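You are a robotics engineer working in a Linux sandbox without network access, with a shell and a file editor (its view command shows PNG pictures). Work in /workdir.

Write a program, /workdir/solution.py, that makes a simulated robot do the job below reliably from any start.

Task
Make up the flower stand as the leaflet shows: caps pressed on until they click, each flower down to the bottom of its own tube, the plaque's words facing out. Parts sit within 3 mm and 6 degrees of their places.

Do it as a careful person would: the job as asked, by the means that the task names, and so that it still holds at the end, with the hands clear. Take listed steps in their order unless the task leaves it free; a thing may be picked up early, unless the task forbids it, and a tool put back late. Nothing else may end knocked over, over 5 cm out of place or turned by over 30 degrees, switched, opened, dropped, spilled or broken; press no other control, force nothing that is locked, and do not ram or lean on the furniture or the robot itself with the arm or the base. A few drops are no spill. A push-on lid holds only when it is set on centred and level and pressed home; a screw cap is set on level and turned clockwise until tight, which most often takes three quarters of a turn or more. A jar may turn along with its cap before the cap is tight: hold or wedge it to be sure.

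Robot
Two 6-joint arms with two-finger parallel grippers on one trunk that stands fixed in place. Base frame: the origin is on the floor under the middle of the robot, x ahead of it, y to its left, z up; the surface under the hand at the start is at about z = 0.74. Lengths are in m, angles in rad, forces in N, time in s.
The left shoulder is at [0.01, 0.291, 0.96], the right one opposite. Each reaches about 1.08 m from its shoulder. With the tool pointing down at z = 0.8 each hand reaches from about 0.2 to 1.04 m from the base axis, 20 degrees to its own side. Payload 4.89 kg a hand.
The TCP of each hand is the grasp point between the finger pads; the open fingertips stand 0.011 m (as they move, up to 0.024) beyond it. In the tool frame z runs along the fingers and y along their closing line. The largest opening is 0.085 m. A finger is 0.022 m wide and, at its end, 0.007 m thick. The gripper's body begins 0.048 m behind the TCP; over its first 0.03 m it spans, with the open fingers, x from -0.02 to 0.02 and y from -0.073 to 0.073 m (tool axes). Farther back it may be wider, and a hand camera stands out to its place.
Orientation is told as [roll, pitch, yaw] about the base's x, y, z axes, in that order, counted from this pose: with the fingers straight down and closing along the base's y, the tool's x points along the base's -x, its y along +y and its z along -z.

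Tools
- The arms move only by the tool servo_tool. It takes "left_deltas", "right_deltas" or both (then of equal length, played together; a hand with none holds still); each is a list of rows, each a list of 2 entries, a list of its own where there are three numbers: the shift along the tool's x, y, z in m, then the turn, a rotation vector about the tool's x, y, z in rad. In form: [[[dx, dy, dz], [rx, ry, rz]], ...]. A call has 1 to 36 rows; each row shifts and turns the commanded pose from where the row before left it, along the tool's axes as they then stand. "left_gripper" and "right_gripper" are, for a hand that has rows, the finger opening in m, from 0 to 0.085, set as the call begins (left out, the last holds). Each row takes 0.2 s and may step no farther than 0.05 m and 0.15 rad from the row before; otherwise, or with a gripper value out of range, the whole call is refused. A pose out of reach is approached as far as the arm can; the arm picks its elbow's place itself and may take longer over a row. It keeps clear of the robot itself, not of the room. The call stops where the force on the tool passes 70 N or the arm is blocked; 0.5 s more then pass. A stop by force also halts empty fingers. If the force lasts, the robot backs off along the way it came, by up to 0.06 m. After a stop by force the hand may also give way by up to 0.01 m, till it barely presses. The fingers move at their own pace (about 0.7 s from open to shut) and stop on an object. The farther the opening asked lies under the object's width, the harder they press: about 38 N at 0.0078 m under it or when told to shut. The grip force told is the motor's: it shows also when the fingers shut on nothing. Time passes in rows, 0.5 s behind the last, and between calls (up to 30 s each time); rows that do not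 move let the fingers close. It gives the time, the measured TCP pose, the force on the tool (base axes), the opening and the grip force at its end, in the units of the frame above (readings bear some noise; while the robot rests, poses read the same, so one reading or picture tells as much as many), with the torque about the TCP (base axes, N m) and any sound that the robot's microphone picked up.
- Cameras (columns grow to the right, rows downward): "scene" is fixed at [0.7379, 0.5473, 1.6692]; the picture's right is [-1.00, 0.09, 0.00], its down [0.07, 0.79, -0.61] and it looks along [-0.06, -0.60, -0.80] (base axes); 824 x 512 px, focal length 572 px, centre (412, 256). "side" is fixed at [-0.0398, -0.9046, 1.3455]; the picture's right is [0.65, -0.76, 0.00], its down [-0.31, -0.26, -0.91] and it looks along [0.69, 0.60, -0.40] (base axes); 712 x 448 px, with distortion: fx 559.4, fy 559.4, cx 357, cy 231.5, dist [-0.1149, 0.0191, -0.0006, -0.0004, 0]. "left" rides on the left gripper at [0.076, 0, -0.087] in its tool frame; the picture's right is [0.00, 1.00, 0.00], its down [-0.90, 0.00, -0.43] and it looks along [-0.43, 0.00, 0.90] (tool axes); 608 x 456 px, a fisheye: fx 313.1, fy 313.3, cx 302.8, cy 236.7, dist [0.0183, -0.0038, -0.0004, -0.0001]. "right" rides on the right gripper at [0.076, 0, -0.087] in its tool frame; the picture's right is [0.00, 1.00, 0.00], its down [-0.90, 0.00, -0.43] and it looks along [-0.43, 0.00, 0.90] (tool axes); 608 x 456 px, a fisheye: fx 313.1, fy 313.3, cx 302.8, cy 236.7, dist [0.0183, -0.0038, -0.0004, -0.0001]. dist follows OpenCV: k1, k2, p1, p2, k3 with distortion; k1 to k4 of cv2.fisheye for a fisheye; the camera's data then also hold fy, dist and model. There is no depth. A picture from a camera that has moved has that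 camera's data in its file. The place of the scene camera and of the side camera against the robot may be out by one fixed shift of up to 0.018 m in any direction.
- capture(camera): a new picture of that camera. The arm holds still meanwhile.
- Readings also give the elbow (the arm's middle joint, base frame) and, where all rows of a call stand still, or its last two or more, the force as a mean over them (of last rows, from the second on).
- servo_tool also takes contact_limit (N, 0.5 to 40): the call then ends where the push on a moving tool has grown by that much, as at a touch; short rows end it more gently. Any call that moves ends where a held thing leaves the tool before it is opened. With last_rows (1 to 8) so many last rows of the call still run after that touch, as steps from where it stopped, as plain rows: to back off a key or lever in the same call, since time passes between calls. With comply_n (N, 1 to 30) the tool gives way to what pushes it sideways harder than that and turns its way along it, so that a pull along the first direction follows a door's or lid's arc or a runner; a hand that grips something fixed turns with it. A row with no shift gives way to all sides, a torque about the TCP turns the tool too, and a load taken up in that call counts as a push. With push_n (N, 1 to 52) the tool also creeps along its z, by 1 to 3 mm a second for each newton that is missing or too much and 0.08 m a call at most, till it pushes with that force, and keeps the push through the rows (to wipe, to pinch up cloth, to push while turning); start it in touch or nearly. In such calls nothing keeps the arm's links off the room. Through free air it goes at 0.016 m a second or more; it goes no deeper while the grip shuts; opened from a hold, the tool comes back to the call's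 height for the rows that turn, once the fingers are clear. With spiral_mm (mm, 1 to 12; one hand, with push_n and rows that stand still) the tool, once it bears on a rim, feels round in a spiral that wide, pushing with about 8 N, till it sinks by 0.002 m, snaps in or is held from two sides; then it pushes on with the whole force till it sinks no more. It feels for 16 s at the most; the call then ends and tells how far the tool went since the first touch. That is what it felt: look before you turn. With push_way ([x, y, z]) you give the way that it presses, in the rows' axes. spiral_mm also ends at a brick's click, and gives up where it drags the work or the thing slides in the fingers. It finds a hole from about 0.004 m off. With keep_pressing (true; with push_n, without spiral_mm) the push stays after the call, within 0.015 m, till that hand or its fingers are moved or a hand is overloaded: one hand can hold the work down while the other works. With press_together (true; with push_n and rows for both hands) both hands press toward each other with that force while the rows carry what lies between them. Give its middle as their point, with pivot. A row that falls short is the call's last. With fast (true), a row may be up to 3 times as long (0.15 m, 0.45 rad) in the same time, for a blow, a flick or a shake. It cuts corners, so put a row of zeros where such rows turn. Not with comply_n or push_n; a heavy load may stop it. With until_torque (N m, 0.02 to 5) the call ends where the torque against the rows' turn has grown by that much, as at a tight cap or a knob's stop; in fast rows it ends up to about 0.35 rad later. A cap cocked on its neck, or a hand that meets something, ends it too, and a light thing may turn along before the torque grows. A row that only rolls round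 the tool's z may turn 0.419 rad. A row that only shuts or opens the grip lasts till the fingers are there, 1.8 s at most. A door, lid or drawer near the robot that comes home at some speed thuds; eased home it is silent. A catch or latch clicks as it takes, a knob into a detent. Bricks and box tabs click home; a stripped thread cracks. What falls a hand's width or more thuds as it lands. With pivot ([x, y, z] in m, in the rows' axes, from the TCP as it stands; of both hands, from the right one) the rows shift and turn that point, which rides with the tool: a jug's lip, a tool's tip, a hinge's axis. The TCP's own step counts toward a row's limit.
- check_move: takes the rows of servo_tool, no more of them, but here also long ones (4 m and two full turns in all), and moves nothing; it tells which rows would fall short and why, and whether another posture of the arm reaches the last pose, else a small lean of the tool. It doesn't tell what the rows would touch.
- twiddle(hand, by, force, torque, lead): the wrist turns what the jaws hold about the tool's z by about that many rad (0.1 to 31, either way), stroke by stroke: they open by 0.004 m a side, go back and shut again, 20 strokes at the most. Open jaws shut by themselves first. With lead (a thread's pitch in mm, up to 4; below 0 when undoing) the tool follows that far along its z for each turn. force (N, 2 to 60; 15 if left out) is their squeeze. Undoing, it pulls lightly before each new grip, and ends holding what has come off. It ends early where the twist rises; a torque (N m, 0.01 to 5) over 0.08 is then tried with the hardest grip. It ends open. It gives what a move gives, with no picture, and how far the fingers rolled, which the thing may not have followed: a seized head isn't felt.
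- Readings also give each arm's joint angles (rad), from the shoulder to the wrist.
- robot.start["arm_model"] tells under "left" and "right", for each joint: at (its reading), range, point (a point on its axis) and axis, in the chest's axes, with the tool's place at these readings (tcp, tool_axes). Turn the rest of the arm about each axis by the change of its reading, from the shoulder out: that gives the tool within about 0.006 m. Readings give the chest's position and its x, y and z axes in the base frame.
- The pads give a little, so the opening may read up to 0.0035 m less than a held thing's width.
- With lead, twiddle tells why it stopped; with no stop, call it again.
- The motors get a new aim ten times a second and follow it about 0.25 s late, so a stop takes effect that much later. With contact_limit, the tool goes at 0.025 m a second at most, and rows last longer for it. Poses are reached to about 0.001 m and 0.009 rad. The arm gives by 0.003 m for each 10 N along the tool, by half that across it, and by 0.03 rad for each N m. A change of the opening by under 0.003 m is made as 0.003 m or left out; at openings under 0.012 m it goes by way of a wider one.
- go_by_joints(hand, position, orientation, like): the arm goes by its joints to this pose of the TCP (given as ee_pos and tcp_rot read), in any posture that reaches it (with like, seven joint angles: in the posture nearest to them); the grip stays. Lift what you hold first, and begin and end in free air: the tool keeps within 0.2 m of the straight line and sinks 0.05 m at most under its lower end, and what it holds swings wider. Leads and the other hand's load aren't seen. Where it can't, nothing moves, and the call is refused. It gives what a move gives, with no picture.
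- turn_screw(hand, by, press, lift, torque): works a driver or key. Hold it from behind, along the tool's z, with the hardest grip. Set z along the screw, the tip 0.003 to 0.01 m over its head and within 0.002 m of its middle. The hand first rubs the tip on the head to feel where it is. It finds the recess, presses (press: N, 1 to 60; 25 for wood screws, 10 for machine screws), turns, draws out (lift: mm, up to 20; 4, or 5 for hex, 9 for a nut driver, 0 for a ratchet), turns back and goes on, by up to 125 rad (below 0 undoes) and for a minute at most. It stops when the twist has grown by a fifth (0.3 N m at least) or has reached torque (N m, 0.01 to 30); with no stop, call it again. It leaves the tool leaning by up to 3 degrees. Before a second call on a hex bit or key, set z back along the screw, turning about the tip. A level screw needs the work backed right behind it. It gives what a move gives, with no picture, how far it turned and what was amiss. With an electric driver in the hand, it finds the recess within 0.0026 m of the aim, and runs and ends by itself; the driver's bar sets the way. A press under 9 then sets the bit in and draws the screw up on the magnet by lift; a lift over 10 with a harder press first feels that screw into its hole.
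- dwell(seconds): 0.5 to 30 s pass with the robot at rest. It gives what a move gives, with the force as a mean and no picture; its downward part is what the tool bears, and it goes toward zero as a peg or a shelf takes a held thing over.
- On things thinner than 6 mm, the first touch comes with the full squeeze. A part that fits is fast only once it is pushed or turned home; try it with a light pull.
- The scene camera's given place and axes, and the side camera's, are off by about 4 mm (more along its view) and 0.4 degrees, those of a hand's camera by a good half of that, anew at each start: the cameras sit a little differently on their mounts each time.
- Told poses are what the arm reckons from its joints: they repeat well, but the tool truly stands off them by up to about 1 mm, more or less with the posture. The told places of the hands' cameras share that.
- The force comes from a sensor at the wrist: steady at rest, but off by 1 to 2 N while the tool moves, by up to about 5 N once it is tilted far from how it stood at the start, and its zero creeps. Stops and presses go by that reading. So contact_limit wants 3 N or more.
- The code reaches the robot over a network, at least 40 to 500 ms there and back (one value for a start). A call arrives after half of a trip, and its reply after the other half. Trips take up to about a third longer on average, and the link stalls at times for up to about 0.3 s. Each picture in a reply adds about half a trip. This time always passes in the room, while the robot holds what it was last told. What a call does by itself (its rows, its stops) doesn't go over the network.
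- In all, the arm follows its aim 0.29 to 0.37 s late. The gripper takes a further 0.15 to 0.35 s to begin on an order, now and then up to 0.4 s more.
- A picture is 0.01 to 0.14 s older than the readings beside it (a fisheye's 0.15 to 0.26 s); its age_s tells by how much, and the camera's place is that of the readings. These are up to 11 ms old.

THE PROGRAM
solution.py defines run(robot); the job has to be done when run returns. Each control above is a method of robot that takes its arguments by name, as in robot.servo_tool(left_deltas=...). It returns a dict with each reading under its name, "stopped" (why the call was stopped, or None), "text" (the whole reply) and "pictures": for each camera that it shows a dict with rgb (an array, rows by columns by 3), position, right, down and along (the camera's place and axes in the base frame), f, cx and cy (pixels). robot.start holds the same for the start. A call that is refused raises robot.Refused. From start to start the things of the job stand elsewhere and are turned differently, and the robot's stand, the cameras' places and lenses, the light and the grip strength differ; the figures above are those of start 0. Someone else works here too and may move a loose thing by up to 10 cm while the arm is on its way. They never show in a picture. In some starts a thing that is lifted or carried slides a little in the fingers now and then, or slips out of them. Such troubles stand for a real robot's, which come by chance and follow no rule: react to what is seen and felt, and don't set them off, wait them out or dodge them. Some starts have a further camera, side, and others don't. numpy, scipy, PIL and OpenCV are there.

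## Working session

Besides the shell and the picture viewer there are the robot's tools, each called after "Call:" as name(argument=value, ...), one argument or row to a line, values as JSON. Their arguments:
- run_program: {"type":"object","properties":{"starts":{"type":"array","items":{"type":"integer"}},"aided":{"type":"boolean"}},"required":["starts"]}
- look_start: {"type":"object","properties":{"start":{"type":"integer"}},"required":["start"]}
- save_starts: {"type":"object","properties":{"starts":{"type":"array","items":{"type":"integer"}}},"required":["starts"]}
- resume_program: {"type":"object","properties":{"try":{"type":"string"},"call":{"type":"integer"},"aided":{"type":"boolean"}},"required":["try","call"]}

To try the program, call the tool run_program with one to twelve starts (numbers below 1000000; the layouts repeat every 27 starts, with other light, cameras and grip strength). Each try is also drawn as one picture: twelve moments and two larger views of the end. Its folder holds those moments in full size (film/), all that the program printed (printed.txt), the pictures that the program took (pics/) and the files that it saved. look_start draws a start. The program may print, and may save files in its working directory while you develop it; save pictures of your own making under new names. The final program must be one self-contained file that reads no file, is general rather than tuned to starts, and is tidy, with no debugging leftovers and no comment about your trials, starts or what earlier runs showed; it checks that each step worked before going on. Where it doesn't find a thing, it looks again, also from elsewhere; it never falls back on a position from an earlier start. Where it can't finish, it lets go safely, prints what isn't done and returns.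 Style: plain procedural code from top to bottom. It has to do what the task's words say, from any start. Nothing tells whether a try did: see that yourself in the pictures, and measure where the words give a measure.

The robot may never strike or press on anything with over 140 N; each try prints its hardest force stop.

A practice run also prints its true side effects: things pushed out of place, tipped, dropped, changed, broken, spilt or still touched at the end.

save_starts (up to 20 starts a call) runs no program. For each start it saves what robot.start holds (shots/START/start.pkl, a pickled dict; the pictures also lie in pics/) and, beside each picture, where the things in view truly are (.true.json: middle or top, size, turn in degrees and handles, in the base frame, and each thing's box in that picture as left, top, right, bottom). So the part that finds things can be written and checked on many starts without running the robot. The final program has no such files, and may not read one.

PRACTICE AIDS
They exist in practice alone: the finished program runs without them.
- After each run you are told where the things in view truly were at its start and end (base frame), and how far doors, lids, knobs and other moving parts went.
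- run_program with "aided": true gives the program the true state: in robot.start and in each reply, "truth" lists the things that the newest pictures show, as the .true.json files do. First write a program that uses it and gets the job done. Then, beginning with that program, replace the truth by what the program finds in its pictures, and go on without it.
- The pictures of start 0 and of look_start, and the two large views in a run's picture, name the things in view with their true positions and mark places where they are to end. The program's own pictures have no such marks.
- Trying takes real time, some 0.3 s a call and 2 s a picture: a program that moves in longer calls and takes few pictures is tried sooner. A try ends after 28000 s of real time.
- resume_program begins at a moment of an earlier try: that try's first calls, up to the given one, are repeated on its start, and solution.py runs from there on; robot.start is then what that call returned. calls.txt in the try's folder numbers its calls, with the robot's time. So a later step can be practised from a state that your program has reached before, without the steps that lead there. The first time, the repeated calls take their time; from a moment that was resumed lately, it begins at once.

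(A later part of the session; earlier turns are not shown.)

```bash
cd /workdir && cat src/c_camera.py src/d_survey.py
```

```text
# ------------------------------------------------------------------ pictures

MOUNT = frame((0.0757, 0, -0.0875), (-0.43, 0, 0.9028), -EX)

# Colours by their difference from the table's: hue in degrees, strength, and the log of brightness.
COLOURS = {'table': ((-181, 181), (0.0, 0.06), (-1.2, 9)),
           'paper': ((-155, -100), (0.045, 0.115), (-0.05, 9)),
           'slate': ((-150, -108), (0.145, 0.28), (-2.5, 0.2)),
           'grey': ((-165, -95), (0.0, 0.28), (-1.2, 9)),
           'walnut': ((-20, 54), (0.07, 0.55), (-2.2, -0.2)),
           'warm': ((35, 80), (0.06, 0.55), (-0.9, 9)),
           'glass': ((72, 165), (0.06, 0.33), (-0.7, 0.3)),
           'rubber': ((145, 170), (0.55, 9), (-2.2, 9)),
           'stem': ((104, 134), (0.17, 0.9), (-1.6, 0.1)),
           'rose': ((30, 62), (0.55, 9), (-2.2, 9)),
           'daisy': ((-64, -40), (0.18, 0.58), (-2.2, 9)),
           'gerbera': ((-34, 2), (0.25, 9), (-2.2, 9)),
           'carnation': ((84, 103), (0.35, 9), (-2.2, 9)),
           'usable': ((-181, 181), (0.0, 99), (-99, 99))}
BIT = {name: 1 << k for k, name in enumerate(COLOURS)}


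def camera_pose(view):
    return view['tool'] @ S['mount'][view['hand']] @ MOUNT


def project(view, points):
    """Pixels of base-frame points in a fisheye view."""
    x, y, z = np.moveaxis(apply(inv(camera_pose(view)).astype(points.dtype), points), -1, 0)
    f, fy, cx, cy, k = view['lens']
    r = np.sqrt(x * x + y * y) + 1e-9
    t = np.arctan2(r, z)
    q = np.minimum(t * t, 2.5)
    s = t * (1 + q * (k[0] + q * (k[1] + q * (k[2] + q * k[3])))) / r
    return np.stack([cx + f * x * s, cy + fy * y * s], -1)


def sample(image, uv, smooth=True):
    """The image's values at pixels; zero outside."""
    flat = uv.reshape(-1, 2).astype(np.float32)
    grid = np.pad(flat, ((0, 512 - len(flat) % 512), (0, 0))).reshape(-1, 512, 2)
    out = cv2.remap(image, grid, None, cv2.INTER_LINEAR if smooth else cv2.INTER_NEAREST)
    return out.reshape((-1,) + image.shape[2:])[:len(flat)].reshape(uv.shape[:-1] + image.shape[2:])


def light_at(view, uv):
    """The light at pixels, as a share of the table's."""
    return sample(view['light'], uv) * np.float32(1 / 2000)


def shows(view, colour, points):
    return sample(view['colours'], project(view, points), False) & BIT[colour] > 0


def coarse_rays(view):
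    """The directions of every fourth pixel in the base frame, and their angles off the camera's axis."""
    f, fy, cx, cy, k = view['lens']
    rows, columns = view['rgb'].shape[:2]
    x, y = np.meshgrid((np.arange(1.5, columns, 4) - cx) / f, (np.arange(1.5, rows, 4) - cy) / fy)
    r = t = np.hypot(x, y) + 1e-9
    for _ in range(4):
        t = r / np.polyval([*k[::-1], 1], t * t)
    return np.stack([x / r * np.sin(t), y / r * np.sin(t), np.cos(t)], -1) @ camera_pose(view)[:3, :3].T, t


def table_colour(view, logs, on_table):
    """The log colour of the table in this view: the commonest colour there, near what it was before."""
    values = logs[on_table]
    tint = values[:, [0, 2]] - values[:, [1]]
    known = S['tints'][view['hand']]
    centre = np.median(known, 0) if known else np.median(values, 0)
    for radius in (0.04, 0.025):
        near = norm(tint - (centre[[0, 2]] - centre[1])) < radius
        if near.sum() < 300:
            return centre
        centre = np.median(values[near], 0)
    known.append(centre)
    return centre


def make_view(hand, picture, tool, solids):
    """A picture with its pose and each pixel's colours. The solids are the robot's parts that may hide things."""
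    rgb = np.asarray(picture['rgb'])
    view = dict(hand=hand, tool=tool, rgb=rgb,
                lens=(picture['f'], picture['fy'], picture['cx'], picture['cy'], [float(k) for k in picture['dist']]))
    rays, off_axis = coarse_rays(view)
    eye = camera_pose(view)[:3, 3]
    covered = hidden(eye, eye + rays.reshape(-1, 3), solids).reshape(off_axis.shape)
    free = cv2.erode(np.uint8(~covered & (off_axis < 1.08)), np.ones((3, 3))) > 0
    logs = np.log(cv2.GaussianBlur(rgb.astype(np.float32), (0, 0), 0.7) + 2)
    floor = eye + rays * ((TABLE - eye[2]) / np.minimum(rays[..., 2:], -1e-3))
    on_table = free & (np.abs(floor[..., 0] - 0.6) < 0.3) & (np.abs(floor[..., 1]) < 0.6)
    view['table'] = table_colour(view, logs[2::4, 2::4], on_table)
    view['light'] = np.uint16(np.minimum(2000 * (rgb / np.exp(view['table'])) ** 2.2, 65535))
    red, green, blue = np.moveaxis(logs - view['table'].astype(np.float32), -1, 0)
    measures = np.degrees(np.arctan2(green - blue, red - green)), np.hypot(green - blue, red - green), green
    view['colours'] = np.zeros(rgb.shape[:2], np.uint16)
    for name, bounds in COLOURS.items():
        inside = np.logical_and.reduce([(m >= low) & (m < high) for m, (low, high) in zip(measures, bounds)])
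        view['colours'] |= inside * np.uint16(BIT[name])
    view['colours'] *= cv2.resize(np.uint8(free), rgb.shape[1::-1], interpolation=cv2.INTER_NEAREST)
    return view


def colour_mask(view, colour):
    return np.uint8(view['colours'] & BIT[colour] > 0)


# ------------------------------------------------------------------ fitting a shape to pictures

def outline(model, eye, with_holes):
    """The edges that show from an eye point, all in the part's frame, and which of them bound the part."""
    edges, holes = model['edges'], model['holes']
    rows = [edges, holes[(np.sum(holes[:, 6:9] * unit(eye - holes[:, :3]), 1) > 0.2) & with_holes]]
    if model['barrel']:
        radius, low, high = model['barrel']
        towards = unit(eye * (1, 1, 0))
        lean = min(radius / (norm(eye[:2]) + 1e-9), 1.0)
        for s in (-1, 1):
            n = lean * towards + s * math.sqrt(1 - lean * lean) * np.cross(UP, towards)
            rows.append(line_edges(radius * n + low * UP, radius * n + high * UP, unit(n + towards), unit(n - towards), 0.004))
    rows = np.vstack(rows)
    sight = unit(eye - rows[:, :3])
    first, second = np.sum(rows[:, 6:9] * sight, 1) > 0, np.sum(rows[:, 9:] * sight, 1) > 0
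    keep = (first | second) & (norm(np.cross(rows[:, 3:6], sight)) > 0.25)
    if not model['barrel']:
        keep &= ~hidden(eye, rows[:, :3], [(np.eye(4), model['boxes'] + [[2e-4], [-2e-4]])])
    return rows[keep], (first != second)[keep]


def find_edges(view, model, T, reach, by_colour, solids):
    """Looks across each edge of the posed model for the picture's edge.

    Gives rows of: the model's point, the way across, the offset found along it, a pixel's size there (zero if
    no edge was found) and whether the edge bounds the part.
    """
    eye = camera_pose(view)[:3, 3]
    if model is SHAPES['tube'] and abs(unit(eye - T[:3, 3]) @ T[:3, 2]) < 0.7:
        model = SHAPES['tint']
    rows, bounding = outline(model, apply(inv(T), eye), not by_colour)
    points, along, outward = apply(T, rows[:, :3]), rows[:, 3:6] @ T[:3, :3].T, (rows[:, 6:9] + rows[:, 9:]) @ T[:3, :3].T
    uv = project(view, points)
    keep = (sample(colour_mask(view, 'usable'), uv, False) > 0) & ~hidden(eye, points, solids) & (bounding | (not by_colour))
    keep &= (uv.min(1) > reach + 3) & ((view['rgb'].shape[1::-1] - uv).min(1) > reach + 3)
    tinted = (rows[:, 2] < 0.055) & (model is SHAPES['tint'])
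    keep &= bounding | ~tinted
    points, along, outward, uv, bounding, tinted = (a[keep] for a in (points, along, outward, uv, bounding, tinted))
    if not len(points):
        return np.zeros((0, 9))
    across = unit(np.cross(along, points - eye))
    across *= np.where(np.sum(across * outward, 1) < 0, -1, 1)[:, None]
    step = project(view, points + 1e-4 * across) - uv
    pixel = 1e-4 / norm(step)
    s = np.arange(-reach - 2, reach + 2.1, 1 / 3)
    spots = (uv[:, None, None] + s[:, None, None] * unit(step)[:, None, None]
             + np.array([-1.2, 0, 1.2])[:, None] * unit(project(view, points + 1e-4 * along) - uv)[:, None, None])
    if by_colour:
        profile = sample(colour_mask(view, model['colour']) * 255, spots).mean(2) / 255
        slope, least = -3 * ndimage.gaussian_filter1d(profile, 4, axis=1, order=1), 0.15
    else:
        light = light_at(view, spots).mean(2)
        profile = light / (2.2 * (light.mean((1, 2), keepdims=True) + 0.01) ** 0.55)
        profile = profile @ np.array([[1 / 3, 2, 0], [1 / 3, -2, -2], [1 / 3, 0, 2]])
        slope, least = 3 * norm(ndimage.gaussian_filter1d(profile, 2.5, axis=1, order=1)), 0.018
        green = np.log(light[tinted] + 0.01) @ (-0.5, 1, -0.5)  # from the side, glass shows by its tint alone
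        slope[tinted] = -1.5 * ndimage.gaussian_filter1d(green, 3.5, axis=1, order=1)
    left, middle, right, s = slope[:, 4:-6], slope[:, 5:-5], slope[:, 6:-4], s[5:-5]
    peaks = (middle > least) & (middle >= left) & (middle > right) & (middle > 0.3 * middle.max(1, keepdims=True))
    best = np.argmax(peaks * np.sqrt(np.abs(middle)) * np.exp(-(s / reach) ** 2), 1)
    left, middle, right, found = (a[np.arange(len(best)), best] for a in (left, middle, right, peaks))
    offset = s[best] + (left - right) / np.minimum(left - 2 * middle + right, -1e-9) / 6
    return np.column_stack([points, across, offset * found * pixel, pixel * found, bounding])


def lever(T, rows):
    """How the edges move across themselves as the pose T shifts and turns along its own axes."""
    across = rows[:, 3:6] @ T[:3, :3]
    return np.hstack([across, np.cross(apply(inv(T), rows[:, :3]), across)])


def solve(J, rows, drift, sigma, reach):
    """The step that best explains the edges' offsets, heeding outliers little and the guess by its sigma."""
    found = rows[:, 7] > 0
    J, offsets = J[found] / rows[found, 7:8], rows[found, 6] / rows[found, 7]
    step, sigma = np.zeros(len(sigma)), np.asarray(sigma)
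    for scale in np.geomspace(reach, reach / 4, 6):
        weight = 1 / (1 + ((offsets - J @ step) / scale) ** 2) ** 2 / max(1.0, reach / 3) ** 2
        step = np.linalg.solve(J.T @ (J * weight[:, None]) + np.diag(sigma ** -2.0), J.T @ (weight * offsets) - drift / sigma ** 2)
    return step


def fit(kind, guess, views, sigma, rough=(), fine=(3, 2, 1.5), solids=()):
    """Fits a part's pose to the views, first by its colour and then by the pictures' edges.

    Gives the pose and the share of the part's outline that the pictures bear out.
    """
    model, T = SHAPES[kind], guess
    for by_colour, reach in [(True, r) for r in rough] + [(False, r) for r in fine]:
        rows = np.vstack([find_edges(view, model, T, reach, by_colour, solids) for view in views])
        drift = inv(guess) @ T
        T = T @ small(solve(lever(T, rows), rows, np.r_[drift[:3, 3], rotvec(drift)], sigma, reach))
    met = np.abs(rows[:, 6]) < 0.7 * reach * rows[:, 7]
    support = met[rows[:, 8] > 0].sum() / (rows[:, 8].sum() + 5)
    if kind in ('base', 'rail'):  # only ends and holes tell where a long part is along its length
        crosswise = met[np.abs(rows[:, 3:6] @ T[:3, 0]) > 0.7]
        support = (support + (crosswise.sum() + 5 * support) / (len(crosswise) + 5)) / 2
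    return T, support


def calibrate(views, base):
    """Finds how the cameras sit on the hands from views of the base, and the base's pose with it."""
    base = at_height(base, TABLE + 0.024)
    sigma = np.r_[[0.05, 0.05, 0.0002, 0.001, 0.001, 0.5], np.tile([0.002] * 3 + [0.004] * 3 + [0.001] * 3, 2)]
    total, slack = np.zeros(len(sigma)), {hand: np.zeros(3) for hand in HANDS}
    for reach in (8, 6, 4, 3, 2, 1.5):
        J, found = [], []
        for view in views:
            rows = find_edges(view, SHAPES['base'], shift(*slack[view['hand']]) @ base, reach, False, ())
            first = 6 + 9 * HANDS.index(view['hand'])
            J.append(np.zeros((len(rows), len(sigma))))
            J[-1][:, :6] = lever(base, rows)
            J[-1][:, first:first + 9] = np.hstack([-lever(view['tool'] @ S['mount'][view['hand']] @ MOUNT, rows), rows[:, 3:6]])
            found.append(rows)
        step = solve(np.vstack(J), np.vstack(found), total, sigma, reach)
        total += step
        base = base @ small(step[:6])
        for hand, change in zip(HANDS, step[6:].reshape(2, 9)):
            S['mount'][hand] = S['mount'][hand] @ MOUNT @ small(change[:6]) @ inv(MOUNT)
            slack[hand] += change[6:]
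    return base


# ------------------------------------------------------------------ what stands where

CELL = 0.005
CORNER = np.array([0.2, -0.85, TABLE + CELL / 2])
CELLS = (210, 330, 42)
VOTED = ('paper', 'slate', 'walnut', 'warm', 'glass', 'rubber', 'stem', *FLOWERS)
LEAFLET_SLOPE = 0.522
LEAST_MERIT = {'leaflet': 0.1, 'tube': 0.15, 'post': 0.3, 'holder': 0.3, **dict.fromkeys(FLOWERS, 0.4)}


def cells_round(centre, radius):
    """A slice of the survey's grid round a place, and the places of its cells."""
    low = np.clip((np.asarray(centre[:2]) - radius - CORNER[:2]) // CELL, 0, np.subtract(CELLS[:2], 1)).astype(int)
    high = np.clip((np.asarray(centre[:2]) + radius - CORNER[:2]) // CELL + 1, low + 1, CELLS[:2]).astype(int)
    cut = np.s_[low[0]:high[0], low[1]:high[1], 0:CELLS[2]]
    axes = [np.float32(index * CELL + first) for index, first in zip(np.ogrid[cut], CORNER)]
    return cut, np.stack(np.broadcast_arrays(*axes), -1)


def carve(view, radius):
    """Marks the cells that this view shows to be empty: a colour tells how high its thing can be at the most."""
    ceiling = np.full(view['colours'].shape, 255, np.uint8)
    for colour, millimetres in (('warm', 62), ('grey', 0), ('table', 0)):
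        ceiling[colour_mask(view, colour) > 0] = millimetres
    ceiling = cv2.dilate(cv2.medianBlur(ceiling, 3), np.ones((5, 5)))
    cut, cells = cells_round(camera_pose(view)[:3, 3], radius)
    uv = project(view, cells)
    empty = 255 - sample(255 - ceiling, uv, False) < (cells[..., 2] - TABLE) * 1000
    S['empty'][cut] |= empty
    return cut, cells, uv, empty


def tally(views):
    """For each cell and colour, the percentage of the views that show the colour there. Listed things hide what is behind them."""
    S['empty'], seen, doubt = np.zeros(CELLS, bool), np.zeros(CELLS, np.uint8), np.ones(CELLS, np.float32)
    votes = S['votes'] = {colour: np.zeros(CELLS, np.uint8) for colour in VOTED}
    for view in views:
        cut, cells, uv, empty = carve(view, 0.45)
        eye, rays = camera_pose(view)[:3, 3], coarse_rays(view)[0]
        depth = first_hit(eye, eye + rays.reshape(-1, 3), solids_of(S['things'])).reshape(rays.shape[:2]).astype(np.float32)
        thick = cv2.dilate(colour_mask(view, 'stem'), np.ones((3, 3))) * np.uint16(BIT['stem'])
        colours = sample(view['colours'] | thick, uv, False)
        colours *= norm(cells - eye.astype(np.float32)) < sample(depth, (uv - 1.5) / 4, False) + 0.005
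        seen[cut] += colours & BIT['usable'] > 0
        doubt[cut][empty & (colours > 0)] = 0.3
        for colour in VOTED:
            votes[colour][cut] += colours & BIT[colour] > 0
    weight = 100 * np.float32(seen > 1) / (seen + 1)
    for colour, count in votes.items():
        count[:] = np.rint(count * weight * (1 if colour in ('paper', 'slate', 'stem') else doubt))
    broad = ndimage.maximum_filter(ndimage.minimum_filter(votes['glass'], 9), 31)  # green furniture is no tube
    votes['glass'] -= np.minimum(votes['glass'], broad)
    votes['paper'][:CELLS[0] // 3] = 0  # nor is the floor round the robot a leaflet
    S['seen'] = seen


def mean_vote(colour, points, turns, spots):
    """The mean share of the votes at the points, for each of many ways to turn and place them."""
    out = []
    for k in range(0, len(spots), 1000):
        places = (turns[k:k + 1000] @ points.T + (spots[k:k + 1000] - CORNER)[..., None]).swapaxes(0, 1) / CELL
        out.append(ndimage.map_coordinates(S['votes'][colour], places, np.float32, order=1, mode='nearest').mean(1) / 100)
    return np.concatenate(out)


def forget(kind, T, margin=0.006):
    """Takes a part that is accounted for out of the votes."""
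    cut, cells = cells_round(T[:3, 3], 0.26)
    votes = S['votes'][SHAPES[kind]['colour']][cut]
    live = votes > 0
    votes[live] *= box_distance(apply(inv(T), cells[live]), SHAPES[kind]['boxes']) > margin


def pattern(kind):
    """Points of a part where its colour is to be, and where not, with their weights. The first of them mark its bulk."""
    model, dice = SHAPES[kind], np.random.default_rng(0)
    boxes, colour = model['boxes'], model['colour']
    low, high = boxes[:, 0].min(0), boxes[:, 1].max(0)
    if kind in FLOWERS:
        stem = np.linspace(0.004, boxes[1, 1, 2], 30)[:, None] * UP
        aside = stem + 0.014 * np.tile([EX, EY, -EX, -EY, unit(EX + EY)], (6, 1))
        bloom = boxes[2].mean(0) + dice.uniform(-0.3, 0.3, (20, 3)) * (boxes[2, 1] - boxes[2, 0])
        return [(kind, bloom, 1.0), ('stem', stem, 1.0), ('stem', aside, -1.0)]
    if kind == 'leaflet':
        (rest, height), = resting_poses(kind)
        foot = dice.uniform((-0.24, -0.1, CELL / 2), (0.24, 0.02, CELL / 2), (400, 3))
        covered = (np.abs(foot[:, 0]) < 0.21) & (foot[:, 1] > -0.07)
        foot = apply(inv(shift(z=height) @ rest), foot)
        return [(colour, foot[covered], 1.0), (colour, foot[~covered], -1.0)]
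    inside = dice.permutation(box_points(boxes, 0.004 if norm(high - low) < 0.2 else 0.008, False))[:90]
    around = dice.uniform(low - 0.014, high + 0.014, (3000, 3))
    return [(colour, inside, 1.0), (colour, around[box_distance(around, boxes) > 0.006][:150], -0.8)]


def resting_poses(kind):
    """The ways in which a part may rest: each a turn, and the heights of its origin over the table."""
    side, edge, level = turn(y=np.pi / 2), turn(x=np.pi / 2), np.eye(4)
    ways = {'base': [(level, 0.024)], 'holder': [(level, 0.032)], 'leaflet': [(turn(x=-LEAFLET_SLOPE), 0.142)],
            'rail': [(level, 0.006), (edge, 0.024)], 'post': [(level, 0.0405), (side, 0.009), (edge, 0.024)],
            'plaque': [(edge, 0.0015)], 'tube': [(level, 0.0655), (level, 0.0575), (side, 0.0125)], 'cap': [(level, 0.007), (side, 0.0155)]}
    return ways.get(kind, [])


def search(kind, rest, height, dice):
    """The pose at which the votes fit a part best, and how well: near one way of resting, or with none anywhere."""
    terms, askew = pattern(kind), rest is None
    votes, pivot = S['votes'][terms[0][0]], terms[0][1].mean(0)
    if not askew:
        level = int(np.clip((height + rest[2, :3] @ pivot) / CELL, 0, 12))
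        votes = votes[:, :, level:level + 1]
    votes = ndimage.uniform_filter(votes, 3, np.float32) if askew else votes
    cells = np.argwhere(votes > max(15, (0.7 if askew else 0.4) * votes.max()))
    if not len(cells):
        return 0.0, None
    count = 20000 if askew else 3000
    spots = cells[dice.integers(len(cells), size=count)] * CELL + CORNER
    if askew:
        turns = Rotation.from_quat(dice.normal(size=(count, 4))).as_matrix()
    else:
        span = 0.3 if kind == 'leaflet' else np.pi  # the leaflet faces the robot
        turns = Rotation.from_euler('z', dice.uniform(-span, span, count) - np.pi / 2).as_matrix() @ rest[:3, :3]
        spots[:, 2] = TABLE + height + rest[2, :3] @ pivot
    size = np.ptp(SHAPES[kind]['skin'], axis=0).max()
    for spread in np.geomspace(0.012, 0.0015, 12):
        score = sum(weight * mean_vote(colour, points - pivot, turns, spots) for colour, points, weight in terms)
        order = np.argsort(-score)[:30]
        best = score[order[0]], frame(spots[order[0]], turns[order[0], :, 2], turns[order[0], :, 1]) @ shift(*-pivot)
        order = np.tile(order, 20)
        noise = dice.normal(0, spread, (len(order), 6)) * [1, 1, askew, askew / size, askew / size, 1.5 / size]
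        noise[:30] = 0
        spots, turns = spots[order] + noise[:, :3], Rotation.from_rotvec(noise[:, 3:]).as_matrix() @ turns[order]
    return best


def nearest_views(views, place, count=5):
    """The nearest of the views that show a place."""
    solids = solids_of(screens())
    views = [view for view in views if shows(view, 'usable', place) and not hidden(camera_pose(view)[:3, 3], place[None], solids)]
    return sorted(views, key=lambda view: norm(camera_pose(view)[:3, 3] - place))[:count]


def freedom(kind, distance, turning):
    """How far a fit may move a part. Heavy things stay level, and a round part is not turned about its own axis."""
    if kind in ('base', 'holder'):
        return [distance, distance, 0.0003, 0.0005, 0.0005, turning]
    return [distance] * 3 + [turning, turning, 1e-6 if SHAPES[kind]['barrel'] else turning]


def solids_of(things):
    return [(thing['T'], SHAPES[thing['kind']]['boxes']) for thing in things if thing['kind'] != 'tube']


def find(kind, views):
    """The likeliest pose of a part that is not yet accounted for, or None."""
    least = LEAST_MERIT.get(kind, 0.2)
    dice, best = np.random.default_rng(0), (least, None)
    anywhere = [] if kind in ('holder', 'leaflet') else [(None, None)] * 2
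    for rest, height in resting_poses(kind) + anywhere:
        if rest is None and best[0] > (1.1 if kind == 'tube' else 2) * least:
            break
        score, T = search(kind, rest, height, dice)
        near = nearest_views(views, apply(T, SHAPES[kind]['boxes'][0].mean(0))) if score > 0.08 else []
        if near:
            T, support = fit(kind, T, near, freedom(kind, 0.005, 0.1), (10, 6, 4), (2, 1.5), solids_of(S['things']))
            merit = score * support * (0.85 if rest is None else 1)
            S.setdefault('dbg', []).append((kind, rest is None, round(float(score), 2), round(support, 2), T))
            best = max(best, (merit, T), key=lambda item: item[0])
    return best[1]


def level_frame(kind, T):
    """The pose, for a round part turned about its own axis so that its y is level."""
    if not SHAPES[kind]['barrel']:
        return T
    return frame(T[:3, 3], T[:3, 2], np.cross(UP, T[:3, 2]) if abs(T[2, 2]) < 0.95 else EY)


def account_for(kind, T, slot=None):
    """Enters a thing in the list; from now on its model stands for it among the obstacles."""
    thing = dict(kind=kind, T=level_frame(kind, T), slot=slot)
    S['things'].append(thing)
    forget(kind, T)
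    cut, cells = cells_round(T[:3, 3], 0.26)
    footprint = cKDTree(apply(T, SHAPES[kind]['skin'])[:, :2])
    S['empty'][cut] |= (footprint.query(cells[:, :, 0, :2], distance_upper_bound=0.009)[0] < 1)[..., None]
    return thing


def loose(kind):
    return [thing for thing in S['things'] if thing['kind'] == kind and thing['slot'] is None]


def screens():
    return loose('leaflet') + loose('backdrop')


def in_slot(slot):
    return next((thing for thing in S['things'] if thing['slot'] == slot), None)


def base_pose():
    return loose('base')[0]['T']


def seat(slot):
    return base_pose() @ shift(*SLOTS[slot][1])


def drop_from_list(thing):
    S['things'] = [other for other in S['things'] if other is not thing]
```

```bash
cd /workdir && cat src/e_motion.py
```

```text
# ------------------------------------------------------------------ moving

def reading(hand, name):
    return S['reading'][hand + '_' + name]


def measured(hand):
    T = shift(*reading(hand, 'ee_pos'))
    T[:3, :3] = Rotation.from_euler('xyz', reading(hand, 'tcp_rot')).as_matrix()
    return T @ DOWNWARD


def opening(hand):
    return min(WIDE, max(0.0, reading(hand, 'gripper_width')))


def steps(A, B, step=0.045, turning=0.13):
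    D = inv(A) @ B
    move = np.r_[D[:3, 3], rotvec(D)]
    count = max(1, math.ceil(max(norm(move[:3]) / step, norm(move[3:]) / turning) - 1e-6))
    return [A @ small(move * k / count) for k in range(1, count + 1)]


def sweep(hand, A, B):
    """Poses from A to B that turn the wrist the way round that stays within its range."""
    first, last = arm_solution(hand, A)[0][5], arm_solution(hand, B)[0][5]
    distance, lean = norm(B[:3, 3] - A[:3, 3]), rotvec(swing(A[:3, 2], B[:3, 2]))
    count = max(1, math.ceil(max(distance / 0.04, (norm(lean) + abs(last - first) + 2.5 * distance) / 0.14)))
    path = [A]
    for share in np.arange(1, count + 1) / count:
        T = placed(turn(*lean * share) @ A, A[:3, 3] + (B[:3, 3] - A[:3, 3]) * share)
        T = T @ turn(z=wrap(first + (last - first) * share - arm_solution(hand, T)[0][5]))
        path += steps(path[-1], T, 0.048, 0.145)
    return path[1:]


def row(A, B):
    D = inv(A) @ B
    return [D[:3, 3].tolist(), rotvec(D).tolist()]


def can_follow(hand, path):
    """Whether the robot's own check finds a path within the arm's reach and clear of the robot."""
    poses = [S['aim'][hand]] + path[::-(len(path) // 36 + 1)][::-1]
    try:
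        return not path or 'fall short' not in S['robot'].check_move(**{hand + '_deltas': list(map(row, poses, poses[1:]))})['text']
    except S['robot'].Refused:
        return False


def play(paths, grips=None, **options):
    """Moves the hands along their paths. Tells whether a touch that was asked for ended the move."""
    length = max(len(path) for path in paths.values())
    for first in range(0, length, 36):
        call, before = {}, dict(S['aim'])
        for hand, path in paths.items():
            call[hand + '_deltas'] = []
            for k in range(first, min(first + 36, length)):
                goal = path[min(k, len(path) - 1)]
                call[hand + '_deltas'].append(row(S['aim'][hand], goal))
                S['aim'][hand] = goal
            if grips and hand in grips:
                call[hand + '_gripper'] = float(grips[hand])
        try:
            S['reading'] = S['robot'].servo_tool(**call, **options)
        except S['robot'].Refused as refusal:
            S['aim'] = before
            raise Trouble('a move was refused: %s' % refusal)
        stopped = S['reading']['stopped'] or ''
        S['clicked'] |= any(sound in S['reading']['text'].partition('heard')[2] for sound in ('snap', 'click'))
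        if 'as much as was asked' in stopped:
            for hand in paths:
                way = unit(S['aim'][hand][:3, 3] - before[hand][:3, 3])
                S['aim'][hand] = shift(*way * (way @ (measured(hand) - before[hand])[:3, 3])) @ before[hand]
            return True
        if 'spiral_mm' in options and 'left the tool' not in stopped:
            S['aim'].update({hand: measured(hand) if stopped else placed(before[hand], measured(hand)[:3, 3]) for hand in paths})
        elif stopped:
            S['aim'].update({hand: measured(hand) for hand in paths})
            raise Trouble(stopped.split(';')[0])
    return False


def move(hand, path):
    """Follows a path through free air, and makes up for what the hand misses its end by."""
    goal = path[-1]
    for _ in range(3):
        play({hand: path + [goal]})
        distance, twist = apart(goal, measured(hand))
        if distance < 0.003 and twist < 0.014:
            return
        print('  short', round(distance * 1000, 1), round(twist * 1000), reading(hand, 'force'))
        if norm(reading(hand, 'force')) > 14:
            raise Trouble('the %s hand met something' % hand)
        S['aim'][hand] = measured(hand)
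        path = steps(S['aim'][hand], goal, 0.02)
    if distance > 0.02 or twist > 0.1:
        raise Trouble('the %s hand fell short of its aim' % hand)


def straight(hand, T, step=0.045):
    move(hand, steps(S['aim'][hand], T, step))


def feel(hand, way, limit, step=0.004):
    """Moves by the vector way until the push has grown by limit; tells whether it did."""
    return play({hand: steps(S['aim'][hand], shift(*way) @ S['aim'][hand], step)}, contact_limit=limit)


def set_grip(hand, width):
    play({hand: [S['aim'][hand]]}, {hand: width})


def open_wide(hand):
    if not S['held'][hand] and opening(hand) < WIDE - 0.005:
        set_grip(hand, WIDE)


def settle(hand, T, spots, tolerance):
    """Goes to T, and again until the tool's points spots are within tolerance of their places sideways."""
    path, at_rest = steps(S['aim'][hand], T, 0.02), np.array(reading(hand, 'force'))
    for _ in range(8):
        play({hand: path + [T]})
        if norm(reading(hand, 'force') - at_rest) > 8 or apart(T, measured(hand))[0] > 0.006:
            S['aim'][hand] = measured(hand)
            raise Trouble('the %s hand met something' % hand)
        miss = norm((apply(T, spots) - apply(measured(hand), spots))[..., :2]).max()
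        if miss < tolerance:
            return
        D = inv(T) @ measured(hand)
        S['aim'][hand] = T @ small(np.r_[D[:3, 3], rotvec(D)] * (0.25 if miss < 0.0008 else 0.8))
        path = [shift(0.002, 0.002, 0.002) @ T @ turn(0.013, 0.013, 0.013), T]
    if miss > 0.003:
        raise Trouble('the %s hand fell short of its aim' % hand)


# ------------------------------------------------------------------ keeping clear

def gather_obstacles(leave_out=None):
    """Collects points on all that stands on the table."""
    height = np.logical_and.accumulate(~S['empty'] & (S['seen'] > 1), axis=2).sum(2)
    level = np.arange(CELLS[2])
    skin = (level < height[..., None]) & (level >= ndimage.minimum_filter(height, 3)[..., None] - 1)
    points = [np.argwhere(skin) * CELL + CORNER]
    points += [apply(thing['T'], SHAPES[thing['kind']]['skin']) for thing in S['things'] if thing is not leave_out]
    S['obstacles'] = cKDTree(np.vstack(points))


def solid_gap(T, boxes):
    """The gap between posed boxes and the obstacles, up to 3 cm."""
    low, high = boxes[:, 0].min(0), boxes[:, 1].max(0)
    tree = S['obstacles']
    near = apply(inv(T), tree.data[tree.query_ball_point(apply(T, (low + high) / 2), norm(high - low) / 2 + 0.03)])
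    near = near[((near > low - 0.03) & (near < high + 0.03)).all(1)]
    return min(0.03, box_distance(near, boxes).min()) if len(near) else 0.03


def room_to_grip(T):
    """The gap round a hand at T whose fingers open and shut."""
    return min(solid_gap(T, hand_boxes(width)) for width in (0.0, 0.04, WIDE))


def lowest(T, boxes):
    return T[2, 3] + (boxes * T[2, :3]).min(1).sum(1).min()


def robot_solids(hand, T):
    """The hand at a pose, and what it holds."""
    solids = [(T, hand_boxes(opening(hand)))]
    if S['held'][hand]:
        solids.append((T @ S['held'][hand]['in_hand'], SHAPES[S['held'][hand]['kind']]['boxes']))
    return solids


def arm_gap(hand, T):
    """The gap between the arm's links and the table or the things on it."""
    points = arm_points(hand, T)
    return min(S['obstacles'].query(points, distance_upper_bound=0.12)[0].min(), points[:, 2].min() - TABLE) - 0.075


def rest_pose(hand):
    return tool_pose((0.34, 0.56 * SIDE[hand], 1.1))


def arms_gap(hand, T, there=None):
    """The gap between this arm at T and the other arm, as it stands or as it would with its tool there."""
    other = OTHER[hand]
    there = S['aim'][other] if there is None else there
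    mine, theirs = arm_points(hand, T), arm_points(other, there)
    gap = norm(mine[:, None] - theirs).min() - 0.15
    if norm(T[:3, 3] - there[:3, 3]) < 0.55:
        my_solids, their_solids = robot_solids(hand, T), robot_solids(other, there)
        skin = np.vstack([apply(P, box_points(boxes, 0.03)) for P, boxes in their_solids])
        for solids, points, radius in ((my_solids, theirs, 0.07), (their_solids, mine, 0.07), (my_solids, skin, 0.02)):
            gap = min([gap] + [box_distance(apply(inv(P), points), boxes).min() - radius for P, boxes in solids])
    return gap


def room_gap(hand, T):
    """The gap between the arm at T, with its load, and all else but the other arm."""
    return min([arm_gap(hand, T)] + [min(solid_gap(P, boxes), lowest(P, boxes) - TABLE) for P, boxes in robot_solids(hand, T)])


def raised(hand, T, z):
    """The pose at height z or more, drawn back towards the shoulder as far as the arm's reach needs."""
    T = at_height(T, max(z, T[2, 3]))
    back = unit((np.array([0.06, 0.42 * SIDE[hand], 0.0]) - T[:3, 3]) * (1, 1, 0))
    for _ in range(30):
        if arm_solution(hand, T)[1] > 0.015:
            break
        T = shift(*0.01 * back) @ T
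    return T


def ways_out(hand, T):
    """Poses from which the hand may rise: where it is, drawn back along its fingers, or if it is free, moved aside."""
    away = unit((T - S['aim'][OTHER[hand]])[:3, 3] * (1, 1, 0))
    aside = (away + 0.2 * UP, -EX, EY, -EY) if room_gap(hand, T) > 0.001 else ()
    return [T, T @ shift(z=-0.08)] + [shift(*0.1 * way) @ T for way in aside]


def climb_out(hand, T):
    """A path from a cramped pose up to free air, each step of it the best of some that are drawn at random."""
    dice, path = np.random.default_rng(0), [T]
    least, close = min(room_gap(hand, T), 0.004) - 0.001, min(arms_gap(hand, T), 0.0) - 0.006
    while len(path) < 40 and not all(room_gap(hand, P) > 0.014 for P in steps(path[-1], raised(hand, path[-1], 1.08), 0.02)):
        best = (-np.inf, path[-1])
        for _ in range(20):
            P = shift(*0.008 * unit(dice.normal(size=3))) @ path[-1] @ turn(*dice.normal(0, 0.025, 3))
            gap = room_gap(hand, P) if ease(hand, P) > -0.1 else -1
            merit = 0.5 * P[2, 3] - 0.5 * P[:3, 3] @ T[:3, 2] - 0.3 * P[0, 3] + 2 * min(gap, 0.02)
            if gap >= least and merit > best[0] and arms_gap(hand, P) >= close:
                best = (merit, P)
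        path.append(best[1])
    return path


def route(hand, B, lead=()):
    """A clear path to B, or None: along the poses of lead, then up, across and down, no higher than need be."""
    A, margin = lead[-1] if lead else S['aim'][hand], 0.015
    leaving, arriving = (min(room_gap(hand, T), margin) - 0.003 for T in (A, B))
    close = min(arms_gap(hand, A), 0.0) - 0.006
    verdicts = {}

    def leg(P, Q, least):
        key = P.tobytes() + Q.tobytes()
        if key not in verdicts:
            path = sweep(hand, P, Q) if apart(P, Q)[1] > 0.01 else steps(P, Q, 0.03)
            clear = all(ease(hand, T) > -0.1 and room_gap(hand, T) >= least and arms_gap(hand, T) >= close for T in path)
            verdicts[key] = path if clear else None
        return verdicts[key]

    floor = 0.93 if norm((A - B)[:2, 3]) > 0.2 else 0.0
    heights = max(A[2, 3], B[2, 3], floor) + np.array([0.0, 0.03, 0.06, 0.1, 0.15, 0.2, 0.26])
    heights = [max(min(A[2, 3], B[2, 3]), floor), *heights[heights < 1.26]]
    for detour, start, end, z in itertools.product((0.0, 0.12), ways_out(hand, A), ways_out(hand, B), heights):
        high = [raised(hand, start, z), raised(hand, end, z)]
        if detour:
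            high[1:1] = [shift(-detour, detour * SIDE[hand], 0) @ T for T in high]
        corners, path = [A, start, *high, end, B], list(lead)
        for P, Q, least in zip(corners, corners[1:], [leaving] * 2 + [margin - 0.003] * (len(high) - 1) + [arriving] * 2):
            part = leg(P, Q, least) if sum(apart(P, Q)) > 1e-5 else []
            if part is None:
                break
            path += part
        else:
            if can_follow(hand, path):
                return path
    return None


def winding_route(hand, B):
    """A clear path to B, or None, for when one of its ends is cramped."""
    back = climb_out(hand, B)
    path = route(hand, back[-1], climb_out(hand, S['aim'][hand]))
    return None if path is None else path + back[::-1]


def travel(hand, T):
    path = route(hand, T) if arms_gap(hand, T) > 0 else None
    if path is None:
        park(OTHER[hand])
        path = route(hand, T)
    if path is None:
        path = winding_route(hand, T)
    if path is None:
        raise Trouble('no clear way for the %s hand' % hand)
    move(hand, path or [T])


def park(hand, other_too=True):
    """Takes a hand to its resting place, high on its own side; if need be the other hand goes first."""
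    T = rest_pose(hand)
    if apart(S['aim'][hand], T)[0] < 0.01:
        return
    path = route(hand, T)
    if path is None and other_too:
        park(OTHER[hand], False)
        path = route(hand, T)
    if path is None:
        play({hand: climb_out(hand, S['aim'][hand])}, contact_limit=8)
        path = route(hand, T)
    if path is None:
        raise Trouble('no clear way back for the %s hand' % hand)
    move(hand, path)
    open_wide(hand)


# ------------------------------------------------------------------ looking

def look(hand):
    """Takes a picture with a hand's camera."""
    picture = S['robot'].capture(camera=hand)['pictures'][hand]
    tool = frame(picture['position'], picture['along'], picture['down']) @ inv(MOUNT)
    S['offsets'][hand].append(measured(hand)[:3, 3] - tool[:3, 3])
    tool = shift(*np.mean(S['offsets'][hand], 0)) @ tool
    other = OTHER[hand]
    return make_view(hand, picture, tool, [(tool, hand_boxes(opening(hand))[:-1]), (measured(other), hand_boxes(opening(other)))])


def viewpoint(hand, target, rate, distances, ahead=()):
    """A path to the best tool pose that has the target in the free part of the picture, or None.

    rate(eye) gives an eye point's cost. The poses ahead, which the other hand is to take, are kept clear.
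    """
    choices = []
    aside = MOUNT @ turn(x=0.15)
    for distance, rise, bearing in itertools.product(distances, (0.55, 0.75, 0.95, 1.15), np.arange(18) * np.pi / 9):
        sight = -np.array([math.cos(rise) * math.cos(bearing), math.cos(rise) * math.sin(bearing), math.sin(rise)])
        eye = target - distance * sight
        cost = rate(eye)
        for roll in np.arange(8) * np.pi / 4:
            T = frame(eye, sight, UP) @ turn(z=roll) @ inv(aside)
            lean = angle(T[:3, 2], -UP)
            if lean < 1.0:
                choices.append((cost + 0.3 * lean ** 2 + 0.03 * apart(T, S['aim'][hand])[1], T))
    for _, T in sorted(choices, key=lambda choice: choice[0]):
        if ease(hand, T) > 0.3 and all(arms_gap(hand, T, P) > 0.015 for P in (None, *ahead)) and room_gap(hand, T) > 0.018:
            path = route(hand, T)
            if path is not None:
                return path + [T]
    return None
```

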